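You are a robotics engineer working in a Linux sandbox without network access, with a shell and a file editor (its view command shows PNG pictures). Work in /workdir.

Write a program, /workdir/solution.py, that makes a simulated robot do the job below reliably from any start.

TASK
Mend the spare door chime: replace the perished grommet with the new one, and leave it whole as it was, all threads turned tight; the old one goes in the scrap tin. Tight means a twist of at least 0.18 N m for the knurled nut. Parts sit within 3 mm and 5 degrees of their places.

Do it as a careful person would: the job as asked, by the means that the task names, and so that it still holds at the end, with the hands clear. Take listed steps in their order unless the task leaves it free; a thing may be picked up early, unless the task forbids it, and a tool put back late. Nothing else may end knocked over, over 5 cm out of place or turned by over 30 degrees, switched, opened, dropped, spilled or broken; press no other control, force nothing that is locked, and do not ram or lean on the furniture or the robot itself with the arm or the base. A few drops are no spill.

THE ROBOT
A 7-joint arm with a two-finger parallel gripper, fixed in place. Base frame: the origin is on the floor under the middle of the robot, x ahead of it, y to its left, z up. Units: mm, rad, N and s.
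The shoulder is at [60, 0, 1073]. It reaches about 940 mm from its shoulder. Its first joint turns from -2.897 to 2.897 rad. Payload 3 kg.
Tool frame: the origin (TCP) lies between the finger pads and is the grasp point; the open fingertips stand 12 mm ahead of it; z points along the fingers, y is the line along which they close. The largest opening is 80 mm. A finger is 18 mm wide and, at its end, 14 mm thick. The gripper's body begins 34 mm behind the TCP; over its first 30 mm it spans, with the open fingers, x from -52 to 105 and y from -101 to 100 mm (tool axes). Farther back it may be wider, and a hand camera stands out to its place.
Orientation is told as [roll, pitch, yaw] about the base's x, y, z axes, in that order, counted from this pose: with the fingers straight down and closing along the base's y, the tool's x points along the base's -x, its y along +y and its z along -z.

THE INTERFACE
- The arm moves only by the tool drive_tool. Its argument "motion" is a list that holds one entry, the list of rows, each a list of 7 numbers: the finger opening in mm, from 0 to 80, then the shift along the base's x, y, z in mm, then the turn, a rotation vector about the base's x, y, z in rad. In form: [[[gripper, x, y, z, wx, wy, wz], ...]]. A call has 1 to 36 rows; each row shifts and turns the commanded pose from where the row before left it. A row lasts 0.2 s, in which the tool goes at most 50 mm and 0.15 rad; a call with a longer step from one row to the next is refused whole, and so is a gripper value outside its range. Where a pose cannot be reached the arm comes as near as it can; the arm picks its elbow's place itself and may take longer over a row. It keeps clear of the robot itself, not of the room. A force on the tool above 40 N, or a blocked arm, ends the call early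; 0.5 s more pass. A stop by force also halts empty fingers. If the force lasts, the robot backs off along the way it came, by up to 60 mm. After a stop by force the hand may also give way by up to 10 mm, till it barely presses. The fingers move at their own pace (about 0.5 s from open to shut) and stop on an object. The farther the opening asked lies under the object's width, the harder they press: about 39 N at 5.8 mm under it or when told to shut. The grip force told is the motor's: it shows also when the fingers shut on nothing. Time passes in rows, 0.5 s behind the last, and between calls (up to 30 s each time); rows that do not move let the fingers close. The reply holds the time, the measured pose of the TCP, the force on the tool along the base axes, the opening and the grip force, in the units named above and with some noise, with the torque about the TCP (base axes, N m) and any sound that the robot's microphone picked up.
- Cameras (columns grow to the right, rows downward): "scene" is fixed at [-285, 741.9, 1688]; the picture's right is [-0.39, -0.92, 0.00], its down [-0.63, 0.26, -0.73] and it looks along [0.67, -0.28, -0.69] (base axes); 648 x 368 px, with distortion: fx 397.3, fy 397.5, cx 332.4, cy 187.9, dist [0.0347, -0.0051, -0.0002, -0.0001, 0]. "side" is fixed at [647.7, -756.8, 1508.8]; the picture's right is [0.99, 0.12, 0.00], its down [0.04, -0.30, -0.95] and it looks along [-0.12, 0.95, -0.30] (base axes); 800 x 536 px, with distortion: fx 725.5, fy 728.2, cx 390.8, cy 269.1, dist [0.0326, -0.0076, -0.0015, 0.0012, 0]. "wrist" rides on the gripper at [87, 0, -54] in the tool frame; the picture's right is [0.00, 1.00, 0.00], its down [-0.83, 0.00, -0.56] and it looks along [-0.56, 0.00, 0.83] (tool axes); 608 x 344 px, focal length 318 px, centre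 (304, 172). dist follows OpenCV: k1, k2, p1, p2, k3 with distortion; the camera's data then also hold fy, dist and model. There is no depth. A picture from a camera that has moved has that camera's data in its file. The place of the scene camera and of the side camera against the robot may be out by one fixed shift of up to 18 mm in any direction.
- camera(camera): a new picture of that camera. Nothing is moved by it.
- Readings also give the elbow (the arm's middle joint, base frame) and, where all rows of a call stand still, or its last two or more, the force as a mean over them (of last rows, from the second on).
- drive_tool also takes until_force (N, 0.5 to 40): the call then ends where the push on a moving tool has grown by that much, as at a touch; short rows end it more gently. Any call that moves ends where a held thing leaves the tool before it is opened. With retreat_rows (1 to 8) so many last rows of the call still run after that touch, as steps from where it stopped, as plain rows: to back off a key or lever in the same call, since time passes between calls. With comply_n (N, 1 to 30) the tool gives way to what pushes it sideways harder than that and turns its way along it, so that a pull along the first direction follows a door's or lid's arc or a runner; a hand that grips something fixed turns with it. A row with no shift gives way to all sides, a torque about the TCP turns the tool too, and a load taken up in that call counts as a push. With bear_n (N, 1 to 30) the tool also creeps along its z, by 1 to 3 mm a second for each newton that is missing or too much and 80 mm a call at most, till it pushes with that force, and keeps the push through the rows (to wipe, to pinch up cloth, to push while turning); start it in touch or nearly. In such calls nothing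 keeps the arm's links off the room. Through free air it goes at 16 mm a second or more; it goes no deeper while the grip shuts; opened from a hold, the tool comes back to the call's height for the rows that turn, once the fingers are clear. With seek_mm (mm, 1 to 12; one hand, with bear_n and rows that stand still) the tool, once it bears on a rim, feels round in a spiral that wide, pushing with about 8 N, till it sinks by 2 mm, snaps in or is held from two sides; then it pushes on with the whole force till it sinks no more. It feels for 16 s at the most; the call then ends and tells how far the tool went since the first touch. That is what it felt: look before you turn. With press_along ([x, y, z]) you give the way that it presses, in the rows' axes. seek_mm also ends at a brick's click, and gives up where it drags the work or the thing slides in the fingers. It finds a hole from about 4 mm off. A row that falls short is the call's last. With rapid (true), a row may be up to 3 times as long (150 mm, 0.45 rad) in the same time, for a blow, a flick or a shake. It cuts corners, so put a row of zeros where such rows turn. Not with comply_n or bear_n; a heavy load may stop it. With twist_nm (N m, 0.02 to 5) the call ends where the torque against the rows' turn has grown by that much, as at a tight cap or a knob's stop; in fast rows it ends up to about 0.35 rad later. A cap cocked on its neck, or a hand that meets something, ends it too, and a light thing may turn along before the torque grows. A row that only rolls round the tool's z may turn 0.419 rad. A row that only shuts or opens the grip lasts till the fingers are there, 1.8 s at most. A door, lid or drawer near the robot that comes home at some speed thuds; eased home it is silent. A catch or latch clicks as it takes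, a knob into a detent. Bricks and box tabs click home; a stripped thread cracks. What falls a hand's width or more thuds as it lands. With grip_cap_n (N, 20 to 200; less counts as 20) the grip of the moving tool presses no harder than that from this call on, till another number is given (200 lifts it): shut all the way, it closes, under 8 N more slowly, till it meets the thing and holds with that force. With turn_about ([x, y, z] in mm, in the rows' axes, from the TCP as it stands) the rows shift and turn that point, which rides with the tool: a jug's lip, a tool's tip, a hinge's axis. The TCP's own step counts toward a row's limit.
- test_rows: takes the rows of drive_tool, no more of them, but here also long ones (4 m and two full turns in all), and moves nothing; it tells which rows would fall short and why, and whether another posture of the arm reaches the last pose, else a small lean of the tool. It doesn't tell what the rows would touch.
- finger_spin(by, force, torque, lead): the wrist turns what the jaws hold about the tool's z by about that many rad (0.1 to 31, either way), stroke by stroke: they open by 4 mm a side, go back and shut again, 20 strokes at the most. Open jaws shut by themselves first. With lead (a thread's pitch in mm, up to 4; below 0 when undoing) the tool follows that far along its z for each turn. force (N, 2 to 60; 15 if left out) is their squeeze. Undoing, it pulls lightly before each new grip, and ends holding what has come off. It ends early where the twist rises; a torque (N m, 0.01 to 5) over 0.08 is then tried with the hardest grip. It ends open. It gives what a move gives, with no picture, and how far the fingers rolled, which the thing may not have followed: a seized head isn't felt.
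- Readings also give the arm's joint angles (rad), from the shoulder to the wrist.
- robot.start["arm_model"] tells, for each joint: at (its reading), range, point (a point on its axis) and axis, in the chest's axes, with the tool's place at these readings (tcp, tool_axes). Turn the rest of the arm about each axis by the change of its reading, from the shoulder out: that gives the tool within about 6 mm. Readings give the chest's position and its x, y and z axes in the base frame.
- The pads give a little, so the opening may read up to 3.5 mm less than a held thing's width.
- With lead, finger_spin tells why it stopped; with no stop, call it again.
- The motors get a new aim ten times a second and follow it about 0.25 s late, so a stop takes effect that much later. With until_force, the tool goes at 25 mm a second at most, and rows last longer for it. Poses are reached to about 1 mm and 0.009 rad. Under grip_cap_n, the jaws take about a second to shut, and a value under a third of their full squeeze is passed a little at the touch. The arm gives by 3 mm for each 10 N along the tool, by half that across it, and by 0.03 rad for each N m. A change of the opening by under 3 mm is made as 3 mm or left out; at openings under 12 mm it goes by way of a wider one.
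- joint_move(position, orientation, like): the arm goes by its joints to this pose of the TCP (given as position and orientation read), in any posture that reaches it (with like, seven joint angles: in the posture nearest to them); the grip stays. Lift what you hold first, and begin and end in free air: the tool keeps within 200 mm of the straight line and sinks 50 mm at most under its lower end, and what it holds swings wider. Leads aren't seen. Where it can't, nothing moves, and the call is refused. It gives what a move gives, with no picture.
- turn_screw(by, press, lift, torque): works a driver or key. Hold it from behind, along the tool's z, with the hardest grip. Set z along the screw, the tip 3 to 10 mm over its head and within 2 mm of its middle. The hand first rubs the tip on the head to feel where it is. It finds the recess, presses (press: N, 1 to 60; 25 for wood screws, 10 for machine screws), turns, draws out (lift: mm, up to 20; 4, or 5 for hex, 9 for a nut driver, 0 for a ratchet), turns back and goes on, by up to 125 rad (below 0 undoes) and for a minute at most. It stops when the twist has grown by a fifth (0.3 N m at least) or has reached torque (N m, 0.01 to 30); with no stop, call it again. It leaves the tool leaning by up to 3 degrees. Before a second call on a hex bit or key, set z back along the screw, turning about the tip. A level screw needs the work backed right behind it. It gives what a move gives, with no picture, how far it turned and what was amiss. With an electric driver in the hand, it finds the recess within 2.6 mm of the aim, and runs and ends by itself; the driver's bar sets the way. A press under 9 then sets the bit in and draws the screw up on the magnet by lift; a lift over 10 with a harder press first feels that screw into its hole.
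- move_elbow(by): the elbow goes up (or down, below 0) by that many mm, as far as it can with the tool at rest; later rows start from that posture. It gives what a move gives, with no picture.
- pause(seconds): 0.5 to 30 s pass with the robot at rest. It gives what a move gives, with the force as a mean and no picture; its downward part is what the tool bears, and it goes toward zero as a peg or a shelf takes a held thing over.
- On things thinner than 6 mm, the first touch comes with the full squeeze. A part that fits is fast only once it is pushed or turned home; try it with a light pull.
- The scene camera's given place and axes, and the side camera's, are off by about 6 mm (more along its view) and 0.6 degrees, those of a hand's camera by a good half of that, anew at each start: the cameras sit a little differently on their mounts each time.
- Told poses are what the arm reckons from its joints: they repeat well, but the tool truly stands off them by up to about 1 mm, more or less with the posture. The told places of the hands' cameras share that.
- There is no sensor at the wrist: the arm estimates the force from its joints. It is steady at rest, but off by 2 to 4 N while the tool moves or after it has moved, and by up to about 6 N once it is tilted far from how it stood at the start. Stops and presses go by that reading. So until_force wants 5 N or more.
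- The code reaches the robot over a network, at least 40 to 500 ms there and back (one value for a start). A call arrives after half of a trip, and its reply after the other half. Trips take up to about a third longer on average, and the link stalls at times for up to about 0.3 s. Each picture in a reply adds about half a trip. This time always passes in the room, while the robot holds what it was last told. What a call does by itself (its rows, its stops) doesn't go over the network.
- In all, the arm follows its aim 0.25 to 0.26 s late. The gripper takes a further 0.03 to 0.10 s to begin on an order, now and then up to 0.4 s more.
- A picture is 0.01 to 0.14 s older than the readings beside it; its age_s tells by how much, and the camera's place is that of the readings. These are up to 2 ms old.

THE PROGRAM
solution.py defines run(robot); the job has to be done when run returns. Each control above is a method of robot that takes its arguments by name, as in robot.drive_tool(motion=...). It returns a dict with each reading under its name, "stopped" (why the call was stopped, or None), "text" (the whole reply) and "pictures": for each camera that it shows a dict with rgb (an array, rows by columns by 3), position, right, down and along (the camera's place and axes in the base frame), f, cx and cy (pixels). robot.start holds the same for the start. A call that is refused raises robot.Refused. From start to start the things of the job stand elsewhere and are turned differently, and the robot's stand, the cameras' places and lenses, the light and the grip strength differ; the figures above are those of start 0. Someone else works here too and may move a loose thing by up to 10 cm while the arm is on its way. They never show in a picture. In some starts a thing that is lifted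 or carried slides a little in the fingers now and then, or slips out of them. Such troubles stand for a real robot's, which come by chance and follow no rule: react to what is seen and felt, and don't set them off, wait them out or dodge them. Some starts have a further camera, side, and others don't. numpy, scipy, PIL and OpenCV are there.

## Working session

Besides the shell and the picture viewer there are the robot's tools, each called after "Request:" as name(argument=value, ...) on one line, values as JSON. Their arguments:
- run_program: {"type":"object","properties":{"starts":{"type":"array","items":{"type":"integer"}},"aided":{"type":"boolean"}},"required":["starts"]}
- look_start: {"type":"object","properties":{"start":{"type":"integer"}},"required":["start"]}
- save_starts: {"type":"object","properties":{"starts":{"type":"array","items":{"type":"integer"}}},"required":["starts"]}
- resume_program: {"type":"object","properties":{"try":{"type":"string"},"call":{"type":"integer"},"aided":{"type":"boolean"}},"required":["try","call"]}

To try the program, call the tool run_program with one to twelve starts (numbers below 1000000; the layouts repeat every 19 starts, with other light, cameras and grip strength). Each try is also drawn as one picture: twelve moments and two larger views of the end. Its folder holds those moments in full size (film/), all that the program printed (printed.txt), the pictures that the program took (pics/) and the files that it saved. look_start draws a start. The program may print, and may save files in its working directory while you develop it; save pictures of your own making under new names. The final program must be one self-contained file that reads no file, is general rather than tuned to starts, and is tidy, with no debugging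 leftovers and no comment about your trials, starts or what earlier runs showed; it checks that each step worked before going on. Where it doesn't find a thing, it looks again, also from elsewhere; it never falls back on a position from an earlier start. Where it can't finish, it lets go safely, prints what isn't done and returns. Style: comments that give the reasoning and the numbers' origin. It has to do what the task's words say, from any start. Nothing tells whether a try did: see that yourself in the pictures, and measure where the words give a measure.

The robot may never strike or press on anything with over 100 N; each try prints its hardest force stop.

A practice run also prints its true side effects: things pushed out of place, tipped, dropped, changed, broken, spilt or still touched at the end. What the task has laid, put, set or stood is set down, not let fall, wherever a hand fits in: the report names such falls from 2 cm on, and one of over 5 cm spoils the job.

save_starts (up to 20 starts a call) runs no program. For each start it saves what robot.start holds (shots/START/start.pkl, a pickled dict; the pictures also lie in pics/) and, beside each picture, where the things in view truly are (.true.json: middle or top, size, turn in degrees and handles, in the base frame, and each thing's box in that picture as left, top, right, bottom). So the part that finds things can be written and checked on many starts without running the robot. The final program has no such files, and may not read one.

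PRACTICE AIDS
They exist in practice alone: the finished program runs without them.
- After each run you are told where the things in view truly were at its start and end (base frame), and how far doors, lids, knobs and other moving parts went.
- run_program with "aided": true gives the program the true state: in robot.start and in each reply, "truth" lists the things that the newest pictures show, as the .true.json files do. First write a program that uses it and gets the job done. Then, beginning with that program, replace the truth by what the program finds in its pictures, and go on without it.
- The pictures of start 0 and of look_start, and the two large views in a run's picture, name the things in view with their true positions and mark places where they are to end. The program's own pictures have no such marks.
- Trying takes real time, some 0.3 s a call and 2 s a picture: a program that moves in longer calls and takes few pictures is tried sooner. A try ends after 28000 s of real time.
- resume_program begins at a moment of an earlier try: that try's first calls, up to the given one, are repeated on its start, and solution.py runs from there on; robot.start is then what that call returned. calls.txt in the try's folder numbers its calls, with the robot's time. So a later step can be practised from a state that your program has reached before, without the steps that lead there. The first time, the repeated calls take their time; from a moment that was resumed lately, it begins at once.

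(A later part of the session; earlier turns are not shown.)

```bash
cd /workdir; python3 -c "
import json,pickle,glob,numpy as np
for s in range(19):
    T={}
    for f in glob.glob(f'shots/{s}/pics/*.true.json'):
        for t in json.load(open(f))['things']: T[t['name']]=t
    d=pickle.load(open(f'shots/{s}/start.pkl','rb'))
    print(s,'pos',d['position'],d['orientation'],'q',d['joint angles'],'scene',d['pictures']['scene']['position'], list(d['pictures']))
    c=T['chime cover']; a=np.radians(c['yaw']); R=np.array([[np.cos(a),np.sin(a)],[-np.sin(a),np.cos(a)]])
    for n,t in T.items():
        if n=='knurled nut' or n=='chime scrap': continue
        if 'size' in t and 'centre' in t: print('     ',n,t['centre'],t['yaw'],'tilt',t['tilt'],t['foot_top_z'],np.round(R@(np.array(t['centre'][:2])-c['centre'][:2])))
        else: print('   ??',t)
"
```

```text
0 pos [34.0, 391.9, 1178.8] [0.0, -0.002, 0.004] q [1.103, -0.59, 0.421, 2.309, 0.232, 1.386, 1.414] scene [-285.   741.9 1688. ] ['scene', 'wrist', 'side']
      new grommet [338.0, 516.0, 917.0] 113.0 tilt 0 [912.0, 923.0] [ -26. -120.]
      chime cover [441.0, 582.0, 945.0] -45.0 tilt 0 [915.0, 975.0] [0. 0.]
      scrap tin [189.0, 696.0, 914.0] -24.0 tilt 0 [900.0, 928.0] [-259.  -98.]
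1 pos [217.0, 492.7, 1240.8] [0.0, 0.0, -0.002] q [1.253, -0.134, 0.009, 1.787, 0.0, 1.489, 1.264] scene [ 744.6 -335.  1625.9] ['scene', 'wrist', 'side']
      new grommet [498.0, 360.0, 917.0] 159.0 tilt 0 [912.0, 923.0] [  98. -116.]
      chime cover [511.0, 511.0, 945.0] -45.0 tilt 0 [915.0, 975.0] [0. 0.]
      scrap tin [248.0, 629.0, 914.0] -64.0 tilt 0 [900.0, 928.0] [-269. -103.]
2 pos [38.2, 513.6, 1232.7] [0.0, 0.0, 0.0] q [0.738, -0.215, 0.782, 1.819, 0.152, 1.477, 1.494] scene [ 559.1 -310.2 1814.5] ['scene', 'wrist', 'side']
      new grommet [357.0, 480.0, 912.0] -133.0 tilt 47 [899.0, 926.0] [-137.  -31.]
      chime cover [476.0, 405.0, 945.0] -45.0 tilt 0 [915.0, 975.0] [0. 0.]
      scrap tin [215.0, 514.0, 914.0] -25.0 tilt 0 [900.0, 928.0] [-262. -107.]
      masking tape [-30.0, 791.0, 912.0] 135.0 tilt 0 [900.0, 925.0] [-631.  -85.]
3 pos [33.9, 472.0, 1264.4] [0.0, 0.0, 0.0] q [0.876, -0.333, 0.614, 1.855, 0.19, 1.56, 1.463] scene [ 387.2 -308.7 1786.1] ['scene', 'wrist', 'side']
      new grommet [333.0, 306.0, 913.0] 153.0 tilt 53 [895.0, 930.0] [  69. -171.]
      chime cover [405.0, 476.0, 945.0] -45.0 tilt 0 [915.0, 975.0] [0. 0.]
      scrap tin [132.0, 581.0, 914.0] -32.0 tilt 0 [900.0, 928.0] [-267. -119.]
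4 pos [125.3, 458.5, 1266.3] [0.0, 0.0, 0.0] q [1.33, -0.288, 0.082, 1.88, 0.024, 1.55, 1.408] scene [ 811.6 -274.2 1681.4] ['scene', 'wrist', 'side']
      new grommet [333.0, 516.0, 917.0] -8.0 tilt 0 [912.0, 923.0] [-129. -122.]
      chime cover [511.0, 511.0, 945.0] -45.0 tilt 0 [915.0, 975.0] [0. 0.]
5 pos [145.4, 463.2, 1285.7] [0.0, 0.0, 0.0] q [1.347, -0.251, 0.035, 1.794, 0.009, 1.599, 1.381] scene [ 889.6 -118.2 1845.5] ['scene', 'wrist', 'side']
      new grommet [456.0, 323.0, 917.0] -148.0 tilt 0 [912.0, 923.0] [  45. -122.]
      chime cover [511.0, 441.0, 945.0] -45.0 tilt 0 [915.0, 975.0] [0. 0.]
      scrap tin [262.0, 593.0, 914.0] -57.0 tilt 0 [900.0, 928.0] [-284.  -69.]
6 pos [502.4, 57.1, 1246.5] [0.0, 0.0, 0.0] q [0.063, -0.351, 0.054, 1.99, 0.019, 1.501, 0.112] scene [-137.6  531.7 1814.5] ['scene', 'wrist', 'side']
      new grommet [305.0, 373.0, 905.0] -72.0 tilt 180 [900.0, 911.0] [ -48. -194.]
      chime cover [476.0, 476.0, 945.0] -45.0 tilt 0 [915.0, 975.0] [0. 0.]
   ?? {'name': 'battery tester spring contact', 'centre': [647.0, 225.0, 925.0], 'moves': 'slides', 'axis': [-0.8, -0.6, 0.0], 'now': -0.0, 'shut_open': [0.0, 6.0]}
   ?? {'name': 'battery tester button', 'centre': [677.0, 187.0, 920.0], 'handles': [[677.0, 187.0, 923.0]], 'moves': 'slides', 'axis': [0.0, 0.0, -1.0], 'now': -0.0, 'shut_open': [0.0, 2.0], 'box': [362, 150, 371, 158]}
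      battery tester [684.0, 218.0, 915.0] -53.0 tilt 0 [900.0, 930.0] [330. -35.]
7 pos [429.4, -46.6, 1269.7] [0.0, 0.0, 0.0] q [-0.03, -0.56, -0.066, 2.105, -0.035, 1.597, -0.089] scene [ 265.9 -997.1 1894.4] ['scene', 'wrist', 'side']
      new grommet [558.0, -146.0, 905.0] 10.0 tilt 0 [900.0, 911.0] [ 196. -165.]
      chime cover [723.0, 50.0, 945.0] -90.0 tilt 0 [915.0, 975.0] [0. 0.]
8 pos [145.9, 483.1, 1249.5] [0.0, 0.0, 0.0] q [1.361, -0.213, 0.03, 1.848, 0.005, 1.506, 1.389] scene [ 543.9  -57.2 1856.9] ['scene', 'wrist', 'side']
      new grommet [390.0, 403.0, 911.0] 24.0 tilt 37 [896.0, 926.0] [141. -62.]
      chime cover [334.0, 547.0, 945.0] -45.0 tilt 0 [915.0, 975.0] [0. 0.]
      scrap tin [89.0, 673.0, 914.0] -74.0 tilt 0 [900.0, 928.0] [-262.  -84.]
9 pos [231.7, 337.4, 1239.5] [0.0, 0.0, 0.0] q [1.044, -0.559, 0.04, 2.183, 0.021, 1.517, 1.079] scene [ 751.6 -664.2 1785.7] ['scene', 'wrist', 'side']
      new grommet [315.0, 414.0, 917.0] 147.0 tilt 0 [912.0, 923.0] [ -21. -158.]
      chime cover [441.0, 511.0, 945.0] -45.0 tilt 0 [915.0, 975.0] [0. 0.]
10 pos [443.2, 191.7, 1209.6] [0.0, 0.0, 0.0] q [0.408, -0.415, 0.045, 2.143, 0.019, 1.414, 0.447] scene [ 771.1  -19.2 1887.2] ['scene', 'wrist', 'side']
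      new grommet [475.0, 337.0, 905.0] -7.0 tilt 0 [900.0, 911.0] [ 148. -149.]
      chime cover [476.0, 547.0, 945.0] -45.0 tilt 0 [915.0, 975.0] [0. 0.]
   ?? {'name': 'battery tester spring contact', 'centre': [647.0, 295.0, 925.0], 'moves': 'slides', 'axis': [-0.8, -0.6, 0.0], 'now': -0.0, 'shut_open': [0.0, 6.0], 'box': [323, 335, 330, 343]}
   ?? {'name': 'battery tester button', 'centre': [677.0, 257.0, 920.0], 'handles': [[677.0, 257.0, 923.0]], 'moves': 'slides', 'axis': [0.0, 0.0, -1.0], 'now': -0.0, 'shut_open': [0.0, 2.0], 'box': [329, 355, 342, 372]}
      battery tester [684.0, 288.0, 915.0] -53.0 tilt 0 [900.0, 930.0] [330. -36.]
11 pos [127.4, 489.0, 1243.7] [0.0, 0.0, 0.002] q [1.328, -0.206, 0.093, 1.855, 0.019, 1.492, 1.417] scene [ 566.5 -316.6 1773.5] ['scene', 'wrist', 'side']
      new grommet [390.0, 522.0, 912.0] 37.0 tilt 90 [895.0, 929.0] [-144.   22.]
      chime cover [476.0, 405.0, 945.0] -45.0 tilt 0 [915.0, 975.0] [0. 0.]
      scrap tin [263.0, 507.0, 914.0] -60.0 tilt 0 [900.0, 928.0] [-223.  -78.]
12 pos [269.9, 324.1, 1222.2] [0.0, 0.0, 0.0] q [0.922, -0.543, 0.058, 2.215, 0.03, 1.47, 0.967] scene [-268.5  517.3 1720.5] ['scene', 'wrist', 'side']
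      new grommet [538.0, 387.0, 905.0] -163.0 tilt 0 [900.0, 911.0] [206. -69.]
      chime cover [441.0, 582.0, 945.0] -45.0 tilt 0 [915.0, 975.0] [0. 0.]
13 pos [389.9, 281.4, 1193.9] [0.0, -0.002, 0.0] q [0.668, -0.401, 0.031, 2.171, 0.012, 1.37, 0.695] scene [-155.4  805.8 1623.4] ['scene', 'wrist', 'side']
      new grommet [519.0, 423.0, 917.0] 2.0 tilt 0 [912.0, 923.0] [ 118. -107.]
      chime cover [511.0, 582.0, 945.0] -45.0 tilt 0 [915.0, 975.0] [0. 0.]
   ?? {'name': 'battery tester spring contact', 'centre': [682.0, 331.0, 925.0], 'moves': 'slides', 'axis': [-0.8, -0.6, 0.0], 'now': -0.0, 'shut_open': [0.0, 6.0]}
   ?? {'name': 'battery tester button', 'centre': [712.0, 293.0, 920.0], 'handles': [[712.0, 293.0, 923.0]], 'moves': 'slides', 'axis': [0.0, 0.0, -1.0], 'now': -0.0, 'shut_open': [0.0, 2.0], 'box': [344, 141, 354, 149]}
      battery tester [720.0, 324.0, 915.0] -53.0 tilt 0 [900.0, 930.0] [330. -35.]
14 pos [10.5, 444.5, 1200.2] [0.0, 0.0, 0.0] q [0.735, -0.527, 0.75, 2.101, 0.354, 1.45, 1.368] scene [-121.2  858.  1780.5] ['scene', 'wrist', 'side']
      new grommet [363.0, 552.0, 917.0] 112.0 tilt 0 [912.0, 923.0] [ -34. -126.]
      chime cover [476.0, 617.0, 945.0] -45.0 tilt 0 [915.0, 975.0] [0. 0.]
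15 pos [81.1, 388.3, 1206.3] [-0.002, 0.0, -0.002] q [1.183, -0.559, 0.257, 2.248, 0.134, 1.44, 1.386] scene [-226.4  685.  1788.7] ['scene', 'wrist', 'side']
      new grommet [477.0, 323.0, 905.0] 119.0 tilt 0 [900.0, 911.0] [ 209. -158.]
      chime cover [441.0, 582.0, 945.0] -45.0 tilt 0 [915.0, 975.0] [0. 0.]
16 pos [308.4, 288.8, 1240.8] [0.0, 0.0, 0.0] q [0.75, -0.552, 0.08, 2.173, 0.042, 1.518, 0.819] scene [-381.2  492.7 1714.3] ['scene', 'wrist', 'side']
      new grommet [343.0, 360.0, 912.0] -154.0 tilt 53 [895.0, 929.0] [138. -76.]
      chime cover [299.0, 511.0, 945.0] -45.0 tilt 0 [915.0, 975.0] [0. 0.]
   ?? {'name': 'battery tester spring contact', 'centre': [470.0, 260.0, 925.0], 'moves': 'slides', 'axis': [-0.8, -0.6, 0.0], 'now': -0.0, 'shut_open': [0.0, 6.0]}
   ?? {'name': 'battery tester button', 'centre': [500.0, 222.0, 920.0], 'handles': [[500.0, 222.0, 923.0]], 'moves': 'slides', 'axis': [0.0, 0.0, -1.0], 'now': -0.0, 'shut_open': [0.0, 2.0], 'box': [403, 159, 414, 168]}
      battery tester [508.0, 253.0, 915.0] -53.0 tilt 0 [900.0, 930.0] [330. -35.]
17 pos [66.1, 493.5, 1240.5] [-0.002, 0.002, -0.002] q [1.04, -0.232, 0.452, 1.862, 0.103, 1.491, 1.475] scene [ 702.5 -297.5 1651.4] ['scene', 'wrist', 'side']
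      new grommet [342.0, 361.0, 911.0] -123.0 tilt 36 [898.0, 925.0] [  87. -176.]
      chime cover [405.0, 547.0, 945.0] -45.0 tilt 0 [915.0, 975.0] [0. 0.]
      scrap tin [136.0, 631.0, 914.0] -65.0 tilt 0 [900.0, 928.0] [-250. -131.]
18 pos [425.6, 148.3, 1271.0] [0.0, 0.0, 0.0] q [0.298, -0.494, 0.063, 2.049, 0.03, 1.585, 0.354] scene [ -71.8  511.5 1818.7] ['scene', 'wrist', 'side']
      new grommet [522.0, 229.0, 905.0] 162.0 tilt 0 [900.0, 911.0] [157. -92.]
      chime cover [476.0, 405.0, 945.0] -45.0 tilt 0 [915.0, 975.0] [0. 0.]
   ?? {'name': 'battery tester spring contact', 'centre': [647.0, 154.0, 925.0], 'moves': 'slides', 'axis': [-0.8, -0.6, 0.0], 'now': -0.0, 'shut_open': [0.0, 6.0]}
   ?? {'name': 'battery tester button', 'centre': [677.0, 116.0, 920.0], 'handles': [[677.0, 116.0, 923.0]], 'moves': 'slides', 'axis': [0.0, 0.0, -1.0], 'now': -0.0, 'shut_open': [0.0, 2.0], 'box': [350, 134, 358, 142]}
      battery tester [684.0, 147.0, 915.0] -53.0 tilt 0 [900.0, 930.0] [330. -35.]
```

```bash
mkdir -p /workdir/dev; cd /workdir/dev; cat > lib0.py <<'EOF'
import numpy as np, cv2, pickle, json
from scipy.spatial.transform import Rotation as Rot
R0=np.diag([-1.,1,-1])
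def Rz(a): return Rot.from_euler('z',a).as_matrix()
def down(yaw,tilt=0.):
    return Rz(yaw)@Rot.from_euler('y',tilt).as_matrix()@R0
class Arm:
    def __init__(s,robot):
        s.r=robot; s.n=0; s.take(robot.start); s.g=s.last['width']; s.truth={}
        s.note(robot.start)
    def note(s,rep):
        for t in rep.get('truth',[]) or []: s.truth[t['name']]=t
    def take(s,rep):
        s.last=rep
        if 'position' in rep:
            s.p=np.array(rep['position'],float); s.R=Rot.from_euler('xyz',rep['orientation']).as_matrix()@R0
        return rep
    def show(s,tag,full=False):
        r=s.last
        print(tag,'t',r.get('clock'),'p',r.get('position'),'o',r.get('orientation'),'F',r.get('ft_force'),'T',r.get('wrist_torque'),'w',r.get('width'),'ff',r.get('finger_force'),'stop',r.get('stopped'),list(r.get('pictures',{})))
        if full: print(r['text'])
    def rows(s,rows,tag='',full=False,**k):
        s.take(s.r.drive_tool(motion=[[list(map(float,r)) for r in rows]],**k)); s.note(s.last); s.show(tag,full); return s.last
    def go(s,p,R=None,g=None,step=40,astep=.13,tag='go',still=0,**k):
        if g is not None: s.g=g
        d=np.array(p,float)-s.p; w=Rot.from_matrix((s.R if R is None else R)@s.R.T).as_rotvec()
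        n=int(max(1,np.ceil(np.linalg.norm(d)/step),np.ceil(np.linalg.norm(w)/astep)))
        rows=[[s.g,*(d/n),*(w/n)]]*n+[[s.g,0,0,0,0,0,0]]*still
        while rows:
            s.rows(rows[:36],tag,**k); rows=rows[36:]
            if s.last['stopped']: break
        print('    err',np.round(s.p-p,2), '' if R is None else np.round(Rot.from_matrix(s.R@R.T).as_rotvec(),4))
        return s.last
    def grip(s,g,n=1,**k):
        s.g=g; return s.rows([[g,0,0,0,0,0,0]]*n,'grip',**k)
    def snap(s,name,cam='wrist'):
        rep=s.r.camera(camera=cam); s.note(rep)
        pic=dict(rep['pictures'][cam]); pic['tcp']=s.p; pic['R']=s.R; pic['truth']=rep.get('truth'); pic['width']=s.last.get('width')
        pickle.dump(pic,open(f'{name}.pkl','wb'))
        cv2.imwrite(f'{name}.png',pic['rgb'][:,:,::-1])
        return pic
EOF
cat > e1.py <<'EOF'
def run(robot):
    A=Arm(robot)
    print(robot.start['truth'])
    c=A.truth['chime cover']; C=np.array(c['centre'],float); a=np.radians(c['yaw'])
    u=np.array([np.cos(a),np.sin(a),0]); v=np.array([-np.sin(a),np.cos(a),0]); C[2]=0; Z=np.array([0,0,1.])
    yaw=a+np.pi/2
    A.go(C-v*100+Z*1180,down(yaw,0.45),full=True); A.snap('v1')
    r=robot.camera(camera='wrist'); print(r['text'], r.keys())
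    A.go(C-v*120+Z*1050,down(yaw,0.0)); A.snap('v2')
    A.go(C+Z*1050,down(yaw,0.0)); A.snap('v3')
    A.go(C+Z*1020,down(yaw,0.0)); A.snap('v4')
    A.go(C+Z*1050,down(a,0.0)); A.snap('v5')
    A.go(C+Z*1050+u*50,down(a,0.3)); A.snap('v6')
    # small steps
    for d in (0.3,0.3,0.3,1,-0.3,-0.3,-1):
        A.rows([[80,d,0,0,0,0,0]],'small')
    A.rows([[80,0,0,0,0,0,0]],'zero')
    A.rows([[80,0,0,0,0,0,0]],'zero')
    A.go(C+Z*1100+u*100,down(yaw,-0.4)); A.snap('v7')
    A.snap('s1','scene');A.snap('s2','side')
EOF
cat lib0.py e1.py > ../solution.py
```

```text
(no output)
```

Request:
run_program(starts=[0], aided=true)

```text
start 0: the program ran to its end; ended at 27 s after 26 calls; force stops 0; side effects: none; picture: runs/002_start0/film.png
truly, at the start (base frame, mm): new grommet middle [338.0, 516.0, 917.0], turned 113.0 degrees; chime cover middle [441.0, 582.0, 945.0], turned -45.0 degrees; knurled nut middle [441.0, 582.0, 984.0], turned -45.0 degrees; chime scrap top [189.0, 696.0, 904.0], turned -24.0 degrees; scrap tin middle [189.0, 696.0, 914.0], turned -24.0 degrees
truly, at the end (base frame, mm): new grommet middle [338.0, 516.0, 917.0], turned 113.0 degrees; chime cover middle [441.0, 582.0, 945.0], turned -45.0 degrees; knurled nut middle [441.0, 582.0, 984.0], turned -45.0 degrees; chime scrap top [189.0, 696.0, 904.0], turned -24.0 degrees; battery tester spring contact middle [612.0, 331.0, 925.0], slid to -0.0 (shut 0.0, open 6.0); battery tester middle [649.0, 324.0, 915.0], turned -53.0 degrees; rubber mallet middle [833.0, 508.0, 929.0], turned 143.0 degrees; battery tester button middle [641.0, 293.0, 920.0], slid to -0.0 (shut 0.0, open 2.0); tape measure middle [663.0, 734.0, 933.0], turned 165.0 degrees;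 torch middle [515.0, 798.0, 922.0], turned -155.0 degrees; workbench right drawer middle [585.0, 455.0, 731.0], slid to 0.0 (shut 0.0, open 370.0); door chime leaflet middle [890.0, 593.0, 1050.0], turned -45.0 degrees; scrap tin middle [189.0, 696.0, 914.0], turned -24.0 degrees; wood stain tub middle [746.0, 686.0, 1414.0], turned -16.0 degrees; spackle tub middle [673.0, 759.0, 1423.0], turned -23.0 degrees
truly, parts that move: battery tester spring contact slides from 0 (shut) to 6 (open) mm: -0 at the start, -0 to -0 on the way, -0 at the end; battery tester button slides from 0 (shut) to 2 (open) mm: -0 at the start, -0 to -0 on the way, -0 at the end; workbench right drawer slides from 0 (shut) to 370 (open) mm: 0 at the start, 0 to 0 on the way, 0 at the end; faucet drawer of the organizer slides from 0 (shut) to 110 (open) mm: 0 at the start, 0 to 0 on the way, 0 at the end; anchors drawer of the organizer slides from 0 (shut) to 110 (open) mm: 0 at the start, 0 to 0 on the way, 0 at the end
.92, -4.189]
chest position: [0.0, 0.0, 1073.1]
chest axes: [[1.0, 0.0, 0.0], [0.0, 1.0, 0.0], [0.0, 0.0, 1.0]]
    err [-0.59  0.21  0.  ] [-0.0025 -0.0039  0.0018]
taken dict_keys(['stopped', 'text', 'taken', 'truth', 'pictures'])
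go t 6.0 p [357.1, 497.6, 1049.6] o [0.004, 0.002, 0.787] F [0.2, 0.2, -0.8] T [-0.25, 0.03, 0.01] w 80.0 ff 0.1 stop None []
    err [ 0.95  0.45 -0.4 ] [0.0014 0.0042 0.0016]
go t 8.3 p [441.3, 580.9, 1050.6] o [0.003, 0.002, 0.785] F [0.6, -0.1, -2.0] T [0.03, -0.16, 0.0] w 80.0 ff 0.0 stop None []
    err [ 0.3 -1.1  0.6] [ 0.0007  0.0035 -0.0004]
go t 9.6 p [440.6, 582.3, 1019.8] o [-0.004, -0.002, 0.785] F [-0.7, 0.0, -0.9] T [-0.04, -0.12, -0.02] w 80.0 ff 0.1 stop None []
    err [-0.4  0.3 -0.2] [-0.0014 -0.0042 -0.0004]
go t 13.3 p [440.1, 582.6, 1050.0] o [0.0, -0.003, -0.787] F [0.8, -0.1, -3.0] T [-0.08, -0.04, -0.11] w 80.0 ff 0.0 stop None []
    err [-0.9  0.6  0. ] [-0.0021 -0.0021 -0.0016]
go t 15.1 p [476.6, 546.7, 1049.8] o [0.003, 0.3, -0.782] F [0.1, -0.2, -1.6] T [0.04, 0.08, -0.08] w 80.0 ff 0.1 stop None []
    err [ 0.24  0.06 -0.2 ] [ 0.002  -0.002   0.0025]
small t 16.2 p [476.5, 546.9, 1049.6] o [0.003, 0.299, -0.782] F [0.0, -0.1, -1.7] T [0.03, 0.06, -0.08] w 80.0 ff 0.0 stop None []
small t 17.1 p [477.6, 546.3, 1049.7] o [0.003, 0.299, -0.782] F [-0.2, 0.2, -1.6] T [-0.14, 0.08, 0.0] w 80.0 ff 0.0 stop None []
small t 18.0 p [477.5, 546.4, 1049.6] o [0.003, 0.299, -0.782] F [-0.2, 0.2, -1.6] T [-0.12, 0.08, 0.0] w 80.0 ff 0.0 stop None []
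small t 18.9 p [478.9, 546.8, 1049.8] o [0.003, 0.299, -0.782] F [-0.4, -0.1, -1.7] T [-0.1, 0.02, -0.01] w 80.0 ff 0.2 stop None []
small t 19.8 p [478.8, 546.8, 1049.9] o [0.003, 0.299, -0.782] F [-0.4, -0.2, -1.8] T [-0.1, 0.02, 0.0] w 80.0 ff 0.1 stop None []
small t 20.6 p [477.3, 546.3, 1049.7] o [0.003, 0.299, -0.782] F [0.5, -0.3, -2.0] T [0.08, 0.21, -0.07] w 80.0 ff 0.0 stop None []
small t 21.5 p [477.4, 546.3, 1049.6] o [0.003, 0.299, -0.782] F [0.5, -0.3, -2.0] T [0.09, 0.21, -0.06] w 80.0 ff 0.0 stop None []
zero t 22.4 p [477.4, 546.3, 1049.7] o [0.003, 0.299, -0.782] F [0.5, -0.3, -2.0] T [0.07, 0.22, -0.07] w 80.0 ff 0.1 stop None []
zero t 23.3 p [477.4, 546.3, 1049.6] o [0.003, 0.299, -0.782] F [0.5, -0.4, -2.1] T [0.09, 0.21, -0.08] w 80.0 ff 0.1 stop None []
go t 26.6 p [510.7, 511.8, 1100.5] o [0.002, -0.392, 0.784] F [-1.6, -0.3, -2.5] T [0.04, -0.11, -0.01] w 80.0 ff 0.1 stop None []
    err [-1.01  0.51  0.5 ] [-0.0043  0.007  -0.0006]
```

```bash
cd /workdir; ls runs/002_start0 runs/002_start0/*/; head -c 2500 runs/002_start0/printed.txt; cat runs/002_start0/calls.txt | head; cat > dev/mont.py <<'EOF'
import sys
from PIL import Image, ImageDraw
# usage: mont.py out cols scale files...
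out,cols,sc=sys.argv[1],int(sys.argv[2]),float(sys.argv[3]); fs=sys.argv[4:]
ims=[Image.open(f).convert('RGB') for f in fs]
ims=[i.resize((int(i.width*sc),int(i.height*sc)),Image.LANCZOS) for i in ims]
w=max(i.width for i in ims);h=max(i.height for i in ims)
W=Image.new('RGB',(w*cols,h*((len(ims)+cols-1)//cols)))
for k,(i,f) in enumerate(zip(ims,fs)):
    ImageDraw.Draw(i).text((4,4),'/'.join(f.split('/')[-3:]),fill=(255,0,255)); W.paste(i,((k%cols)*w,(k//cols)*h))
W.save(out)
EOF
cd runs/002_start0; python3 ../../dev/mont.py /tmp/a.png 2 1.6 v[1-6].png
```

```text
runs/002_start0:
calls.txt
film
film.png
pics
printed.txt
s1.pkl
s1.png
s2.pkl
s2.png
solution.py
v1.pkl
v1.png
v2.pkl
v2.png
v3.pkl
v3.png
v4.pkl
v4.png
v5.pkl
v5.png
v6.pkl
v6.png
v7.pkl
v7.png

runs/002_start0/film/:
00_0s.png
01_6s.png
02_6s.png
03_13s.png
04_13s.png
05_19s.png
06_19s.png
07_27s.png
08_27s.png
09_27s.png
10_27s.png
11_27s.png

runs/002_start0/pics/:
000_scene.json
000_scene.png
000_side.json
000_side.png
000_wrist.json
000_wrist.png
002_wrist.json
002_wrist.png
003_wrist.json
003_wrist.png
006_wrist.json
006_wrist.png
008_wrist.json
008_wrist.png
010_wrist.json
010_wrist.png
013_wrist.json
013_wrist.png
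015_wrist.json
015_wrist.png
028_wrist.json
028_wrist.png
029_scene.json
029_scene.png
030_side.json
030_side.png
[{'name': 'new grommet', 'centre': [338.0, 516.0, 917.0], 'size': [26.0, 26.0, 11.0], 'yaw': 113.0, 'tilt': 0, 'foot_top_z': [912.0, 923.0]}, {'name': 'chime cover', 'centre': [441.0, 582.0, 945.0], 'size': [184.0, 134.0, 60.0], 'yaw': -45.0, 'tilt': 0, 'foot_top_z': [915.0, 975.0]}, {'name': 'knurled nut', 'centre': [441.0, 582.0, 984.0], 'size': [26.0, 26.0, 17.0], 'yaw': -45.0, 'tilt': 0, 'foot_top_z': [975.0, 992.0]}, {'name': 'chime scrap', 'top': [189.0, 696.0, 904.0], 'size': [94.0, 69.0], 'yaw': -24.0}, {'name': 'scrap tin', 'centre': [189.0, 696.0, 914.0], 'size': [100.0, 75.0, 28.0], 'yaw': -24.0, 'tilt': 0, 'foot_top_z': [900.0, 928.0]}]
go t 3.2 p [369.7, 511.5, 1180.0] o [-0.005, 0.449, 0.785] F [-0.6, -0.5, -0.5] T [0.06, -0.24, -0.01] w 80.0 ff 0.1 stop None []
clock: 3.2
position: [369.7, 511.5, 1180.0]
orientation: [-0.005, 0.449, 0.785]
ft_force: [-0.6, -0.5, -0.5]
wrist_torque: [0.06, -0.24, -0.01]
width: 80.0
finger_force: 0.1
joint angles: [0.904, 0.506, 0.134, 1.038, 0.044, 2.037, 0.26]
elbow: [189.9, 183.0, 1309.9]
joints allow a turn about the tool's z of: [1.92, -4.189]
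chest position: [0.0, 0.0, 1073.1]
chest axes: [[1.0, 0.0, 0.0], [0.0, 1.0, 0.0], [0.0, 0.0, 1.0]]
    err [-0.59  0.21  0.  ] [-0.0025 -0.0039  0.0018]
taken dict_keys(['stopped', 'text', 'taken', 'truth', 'pictures'])
go t 6.0 p [357.1, 497.6, 1049.6] o [0.004, 0.002, 0.787] F [0.2, 0.2, -0.8] T [-0.25, 0.03, 0.01] w 80.0 ff 0.1 stop None []
    err [ 0.95  0.45 -0.4 ] [0.0014 0.0042 0.0016]
go t 8.3 p [441.3, 580.9, 1050.6] o [0.003, 0.002, 0.785] F [0.6, -0.1, -2.0] T [0.03, -0.16, 0.0] w 80.0 ff 0.0 stop None []
    err [ 0.3 -1.1  0.6] [ 0.0007  0.0035 -0.0004]
go t 9.6 p [440.6, 582.3, 1019.8] o [-0.004, -0.002, 0.785] F [-0.7, 0.0, -0.9] T [-0.04, -0.12, -0.02] w 80.0 ff 0.1 stop None []
    err [-0.4  0.3 -0.2] [-0.0014 -0.0042 -0.0004]
go t 13.3 p [440.1, 582.6, 1050.0] o [0.0, -0.003, -0.787] F [0.8, -0.1, -3.0] T [-0.08, -0.04, -0.11] w 80.0 ff 0.0 stop None []
    err [-0.9  0.6  0. ] [-0.0021 -0.0021 -0.0016]
go t 15.1 p [476.6, 546.7, 1049.8] o [0.003, 0.3, -0.782] F [0.1, -0.2, -1.6] T [0.04, 0.08, -0.08] w 80.0 ff 0.1 stop None []
    err [ 0.24  0.06 -0.2 ] [ 0.002  -0.002   0.0025]
small t 16.2 p [476.5, 546.9, 1049.6] o [0.003, 0.299, -0.782] F [0.0, -0.1, -1.7] T [0.03, 0.06, -0.08] w 80.0 ff 0.0 stop None []
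small t 17.1 p [477.6, 546.3, 1049.7] o [0.003, 0.299, -0.782] F [-0.2, 0.2, -1.6] T [-0.14, 0.08, 0.0] w 80.0 ff 0.0 stop None []
small t1 3.2 s drive_tool
2 3.4 s camera
3 3.6 s camera
4 6.0 s drive_tool
5 6.2 s camera
6 8.3 s drive_tool
7 8.5 s camera
8 9.6 s drive_tool
9 9.8 s camera
10 13.3 s drive_tool
```

View /tmp/a.png

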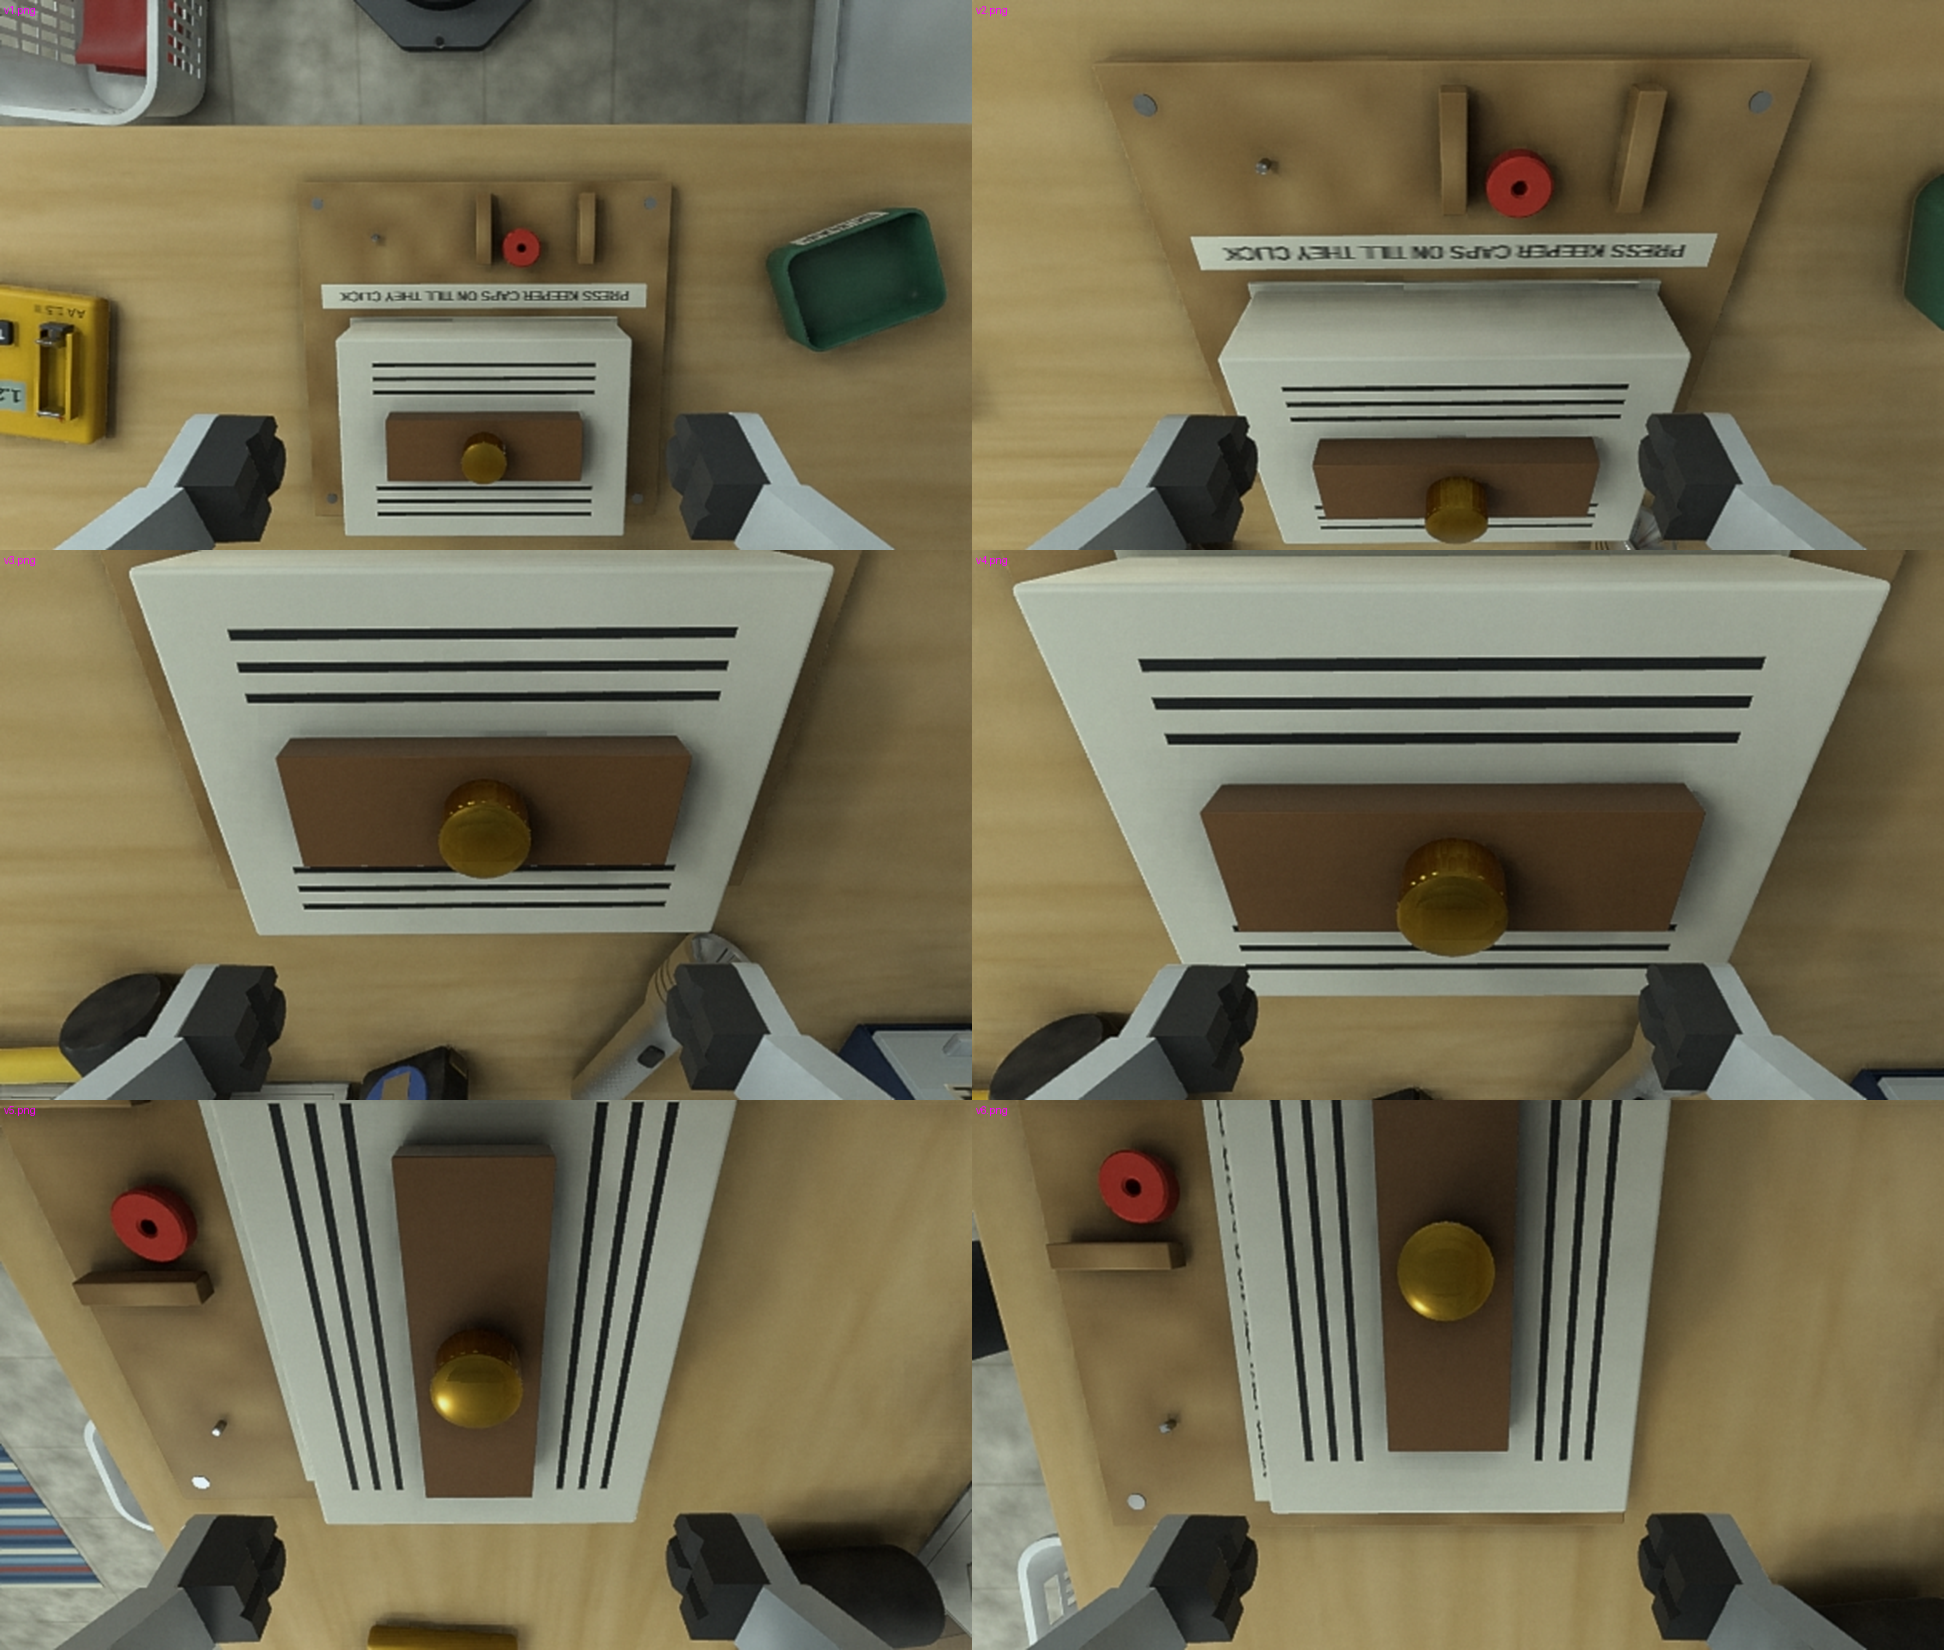

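```bash
cd /workdir; python3 -c "
from PIL import Image
im=Image.open('runs/002_start0/v6.png').crop((60,230,260,344)).resize((1400,798),Image.BICUBIC).point(lambda v:255*(v/255)**0.6);im.save('/tmp/a.png')"
cd dev; cat > e2.py <<'EOF'
def run(robot):
    A=Arm(robot)
    c=A.truth['chime cover']; C=np.array(c['centre'],float); a=np.radians(c['yaw'])
    u=np.array([np.cos(a),np.sin(a),0]); v=np.array([-np.sin(a),np.cos(a),0]); C[2]=0; Z=np.array([0,0,1.])
    yaw=a+np.pi/2
    A.go(C-v*50-u*250+Z*1180,down(yaw,0.3)); A.snap('m1')
    A.go(C-v*50+Z*1180,down(yaw,0.3)); A.snap('m2')
    A.go(C-v*50+u*250+Z*1180,down(yaw,0.3)); A.snap('m3')
    A.go(C+v*100+u*320+Z*1100,down(yaw,-0.6)); A.snap('m4')
    A.go(C+Z*1100,down(yaw,0.0))
    A.go(C+Z*1010,down(yaw,0.0),g=50)
    A.go(C+Z*989.5,down(yaw,0.0),step=8); A.snap('n0')
    for i in range(4):
        A.take(robot.finger_spin(by=-20,force=20,lead=-1.0)); A.show('spin',True); A.snap(f'n{i+1}')
        print(A.truth['knurled nut'])
        if A.last['finger_force']>5: break
EOF
cat lib0.py e2.py > ../solution.py
```

```text
(no output)
```

View /tmp/a.png

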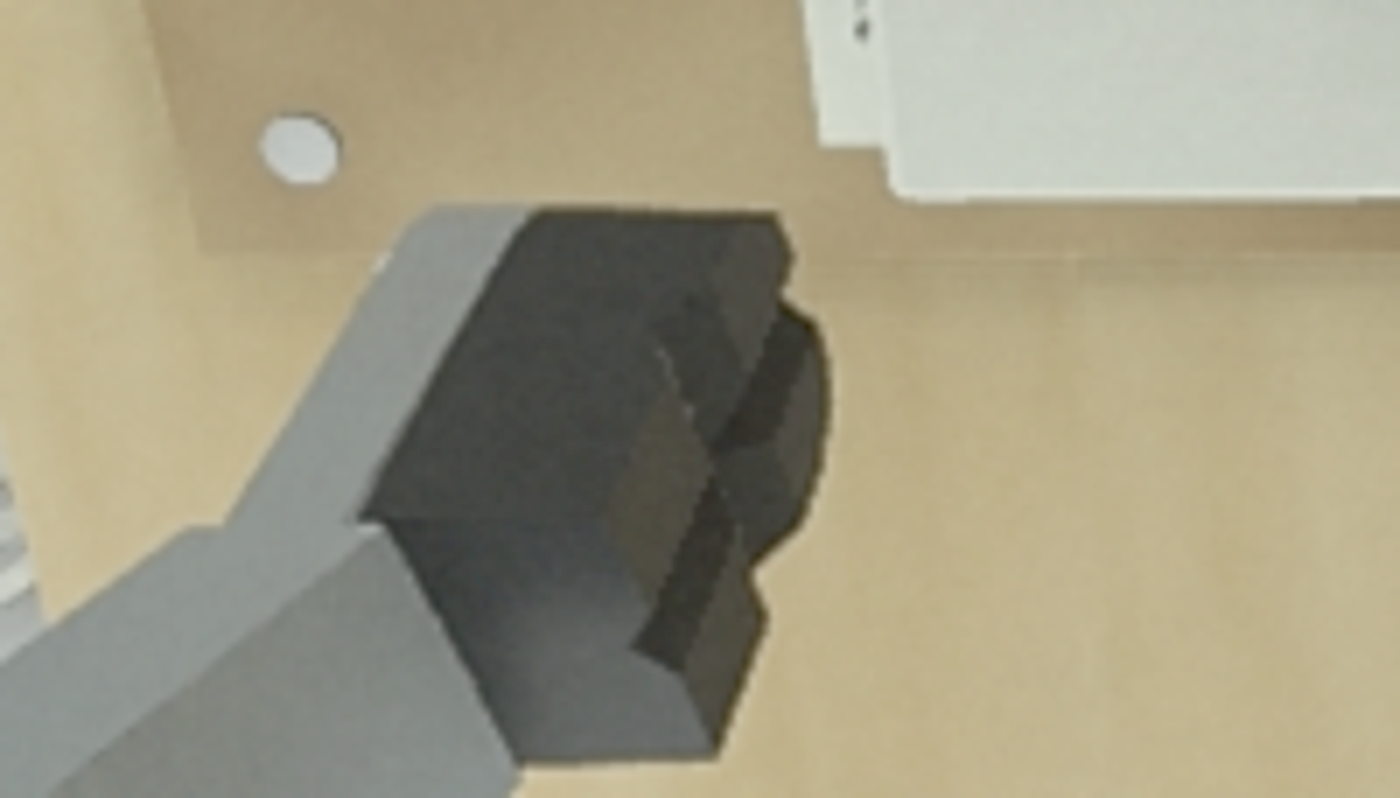

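Request:
run_program(starts=[0], aided=true)

```text
start 0: the program ran to its end; ended at 193 s after 18 calls; force stops 0; side effects: chime nut is still touched; picture: runs/003_start0/film.png
truly, at the start (base frame, mm): new grommet middle [338.0, 516.0, 917.0], turned 113.0 degrees; chime cover middle [441.0, 582.0, 945.0], turned -45.0 degrees; knurled nut middle [441.0, 582.0, 984.0], turned -45.0 degrees; chime scrap top [189.0, 696.0, 904.0], turned -24.0 degrees; scrap tin middle [189.0, 696.0, 914.0], turned -24.0 degrees
truly, at the end (base frame, mm): new grommet middle [338.0, 516.0, 917.0], turned 113.0 degrees; chime cover middle [441.0, 582.0, 945.0], turned -45.0 degrees; knurled nut middle [440.0, 582.0, 994.0], turned -5.0 degrees; chime scrap top [189.0, 696.0, 904.0], turned -24.0 degrees; torch middle [515.0, 798.0, 922.0], turned -155.0 degrees; tape measure middle [663.0, 734.0, 933.0], turned 165.0 degrees; scrap tin middle [189.0, 696.0, 914.0], turned -24.0 degrees; battery tester spring contact middle [612.0, 331.0, 925.0], slid to -0.0 (shut 0.0, open 6.0); rubber mallet middle [833.0, 508.0, 929.0], turned 143.0 degrees; workbench right drawer middle [585.0, 455.0, 731.0], slid to 0.0 (shut 0.0, open 370.0); battery tester middle [649.0, 324.0, 915.0], turned -53.0 degrees; battery tester button middle [641.0, 293.0, 920.0], slid to -0.0 (shut 0.0, open 2.0); faucet drawer of the organizer middle [422.0, 1000.0, 1014.0], slid to 0.0 (shut 0.0, open 110.0); faucet washer middle [422.0, 1001.0, 1001.0], turned 144.0 degrees; wall anchor middle [424.0, 999.0, 1089.0], turned 144.0 degrees; spare drawer of the organizer middle [422.0, 1000.0, 927.0], slid to 0.0 (shut 0.0, open 110.0)
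truly, parts that move: anchors drawer of the organizer slides from 0 (shut) to 110 (open) mm: 0 at the start, 0 to 0 on the way, 0 at the end; faucet drawer of the organizer slides from 0 (shut) to 110 (open) mm: 0 at the start, 0 to 0 on the way, 0 at the end; washers drawer of the organizer slides from 0 (shut) to 110 (open) mm: -0 at the start, -0 to -0 on the way, -0 at the end; battery tester spring contact slides from 0 (shut) to 6 (open) mm: -0 at the start, -0 to -0 on the way, -0 at the end; battery tester button slides from 0 (shut) to 2 (open) mm: -0 at the start, -0 to -0 on the way, -0 at the end; workbench right drawer slides from 0 (shut) to 370 (open) mm: 0 at the start, 0 to 0 on the way, 0 at the end; spare drawer of the organizer slides from 0 (shut) to 110 (open) mm: 0 at the start, 0 to 0 on the way, 0 at the end
 1010.3] o [0.002, 0.002, 0.787] F [-1.3, 1.1, -0.5] T [-0.31, -0.21, 0.0] w 49.9 ff 0.0 stop None []
    err [0.4 1.1 0.3] [-0.      0.0028  0.0016]
go t 15.7 p [441.7, 581.7, 990.1] o [0.002, 0.002, 0.787] F [-1.1, 0.5, 1.1] T [-0.2, -0.05, 0.16] w 49.9 ff 0.0 stop None []
    err [ 0.7 -0.3  0.6] [-0.      0.0028  0.0016]
spin t 88.2 p [439.4, 582.6, 995.6] o [0.0, 0.0, -1.662] F [0.3, 0.2, -0.4] T [-0.02, -0.06, -0.02] w 40.6 ff 0.1 stop None []
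clock: 88.2
position: [439.4, 582.6, 995.6]
orientation: [0.0, 0.0, -1.662]
ft_force: [0.3, 0.2, -0.4]
mean force: [0.34, 0.29, -0.39]
wrist_torque: [-0.02, -0.06, -0.02]
width: 40.6
finger_force: 0.1
joint angles: [0.33, 0.712, 0.881, 1.504, -0.572, 1.199, -3.318]
elbow: [272.1, 139.9, 1277.8]
chest position: [0.0, 0.0, 1073.1]
chest axes: [[1.0, 0.0, 0.0], [0.0, 1.0, 0.0], [0.0, 0.0, 1.0]]
fingers rolled: -16.424
strokes: 7
{'name': 'knurled nut', 'centre': [441.0, 582.0, 986.0], 'size': [26.0, 26.0, 17.0], 'yaw': 176.0, 'tilt': 0, 'foot_top_z': [978.0, 995.0]}
spin t 161.3 p [439.5, 582.7, 1001.0] o [0.009, 0.002, -1.658] F [0.2, 1.1, -1.4] T [-0.12, -0.02, -0.15] w 40.6 ff 0.1 stop None []
clock: 161.3
position: [439.5, 582.7, 1001.0]
orientation: [0.009, 0.002, -1.658]
ft_force: [0.2, 1.1, -1.4]
mean force: [0.18, 1.09, -1.38]
wrist_torque: [-0.12, -0.02, -0.15]
width: 40.6
finger_force: 0.1
joint angles: [0.332, 0.702, 0.881, 1.504, -0.571, 1.199, -3.32]
elbow: [269.9, 140.0, 1281.1]
chest position: [0.0, 0.0, 1073.1]
chest axes: [[1.0, 0.0, 0.0], [0.0, 1.0, 0.0], [0.0, 0.0, 1.0]]
fingers rolled: -15.708
strokes: 6
{'name': 'knurled nut', 'centre': [441.0, 582.0, 989.0], 'size': [26.0, 26.0, 17.0], 'yaw': -5.0, 'tilt': 0, 'foot_top_z': [980.0, 997.0]}
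spin t 192.2 p [439.1, 582.5, 1008.6] o [0.01, 0.004, -1.66] F [0.2, 0.4, -3.4] T [-0.02, -0.03, -0.07] w 25.3 ff 18.9 stop it has come off its thread and is still held []
clock: 192.2
position: [439.1, 582.5, 1008.6]
orientation: [0.01, 0.004, -1.66]
ft_force: [0.2, 0.4, -3.4]
wrist_torque: [-0.02, -0.03, -0.07]
width: 25.3
finger_force: 18.9
joint angles: [0.332, 0.691, 0.883, 1.499, -0.564, 1.21, -3.321]
elbow: [268.1, 138.9, 1283.0]
chest position: [0.0, 0.0, 1073.1]
chest axes: [[1.0, 0.0, 0.0], [0.0, 1.0, 0.0], [0.0, 0.0, 1.0]]
fingers rolled: -6.283
strokes: 3
stopped: it has come off its thread and is still held
{'name': 'knurled nut', 'centre': [440.0, 582.0, 994.0], 'size': [26.0, 26.0, 17.0], 'yaw': -5.0, 'tilt': 0, 'foot_top_z': [986.0, 1003.0]}
```

```bash
cd /workdir/runs/003_start0; cat calls.txt; python3 ../../dev/mont.py /tmp/a.png 2 1.6 m[1-4].png n0.png n3.png
```

```text
1 3.0 s drive_tool
2 3.2 s camera
3 5.5 s drive_tool
4 5.7 s camera
5 7.8 s drive_tool
6 8.0 s camera
7 10.3 s drive_tool
8 10.5 s camera
9 13.1 s drive_tool
10 14.4 s drive_tool
11 15.7 s drive_tool
12 15.9 s camera
13 88.2 s finger_spin
14 88.4 s camera
15 161.3 s finger_spin
16 161.6 s camera
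17 192.2 s finger_spin
18 192.4 s camera
```

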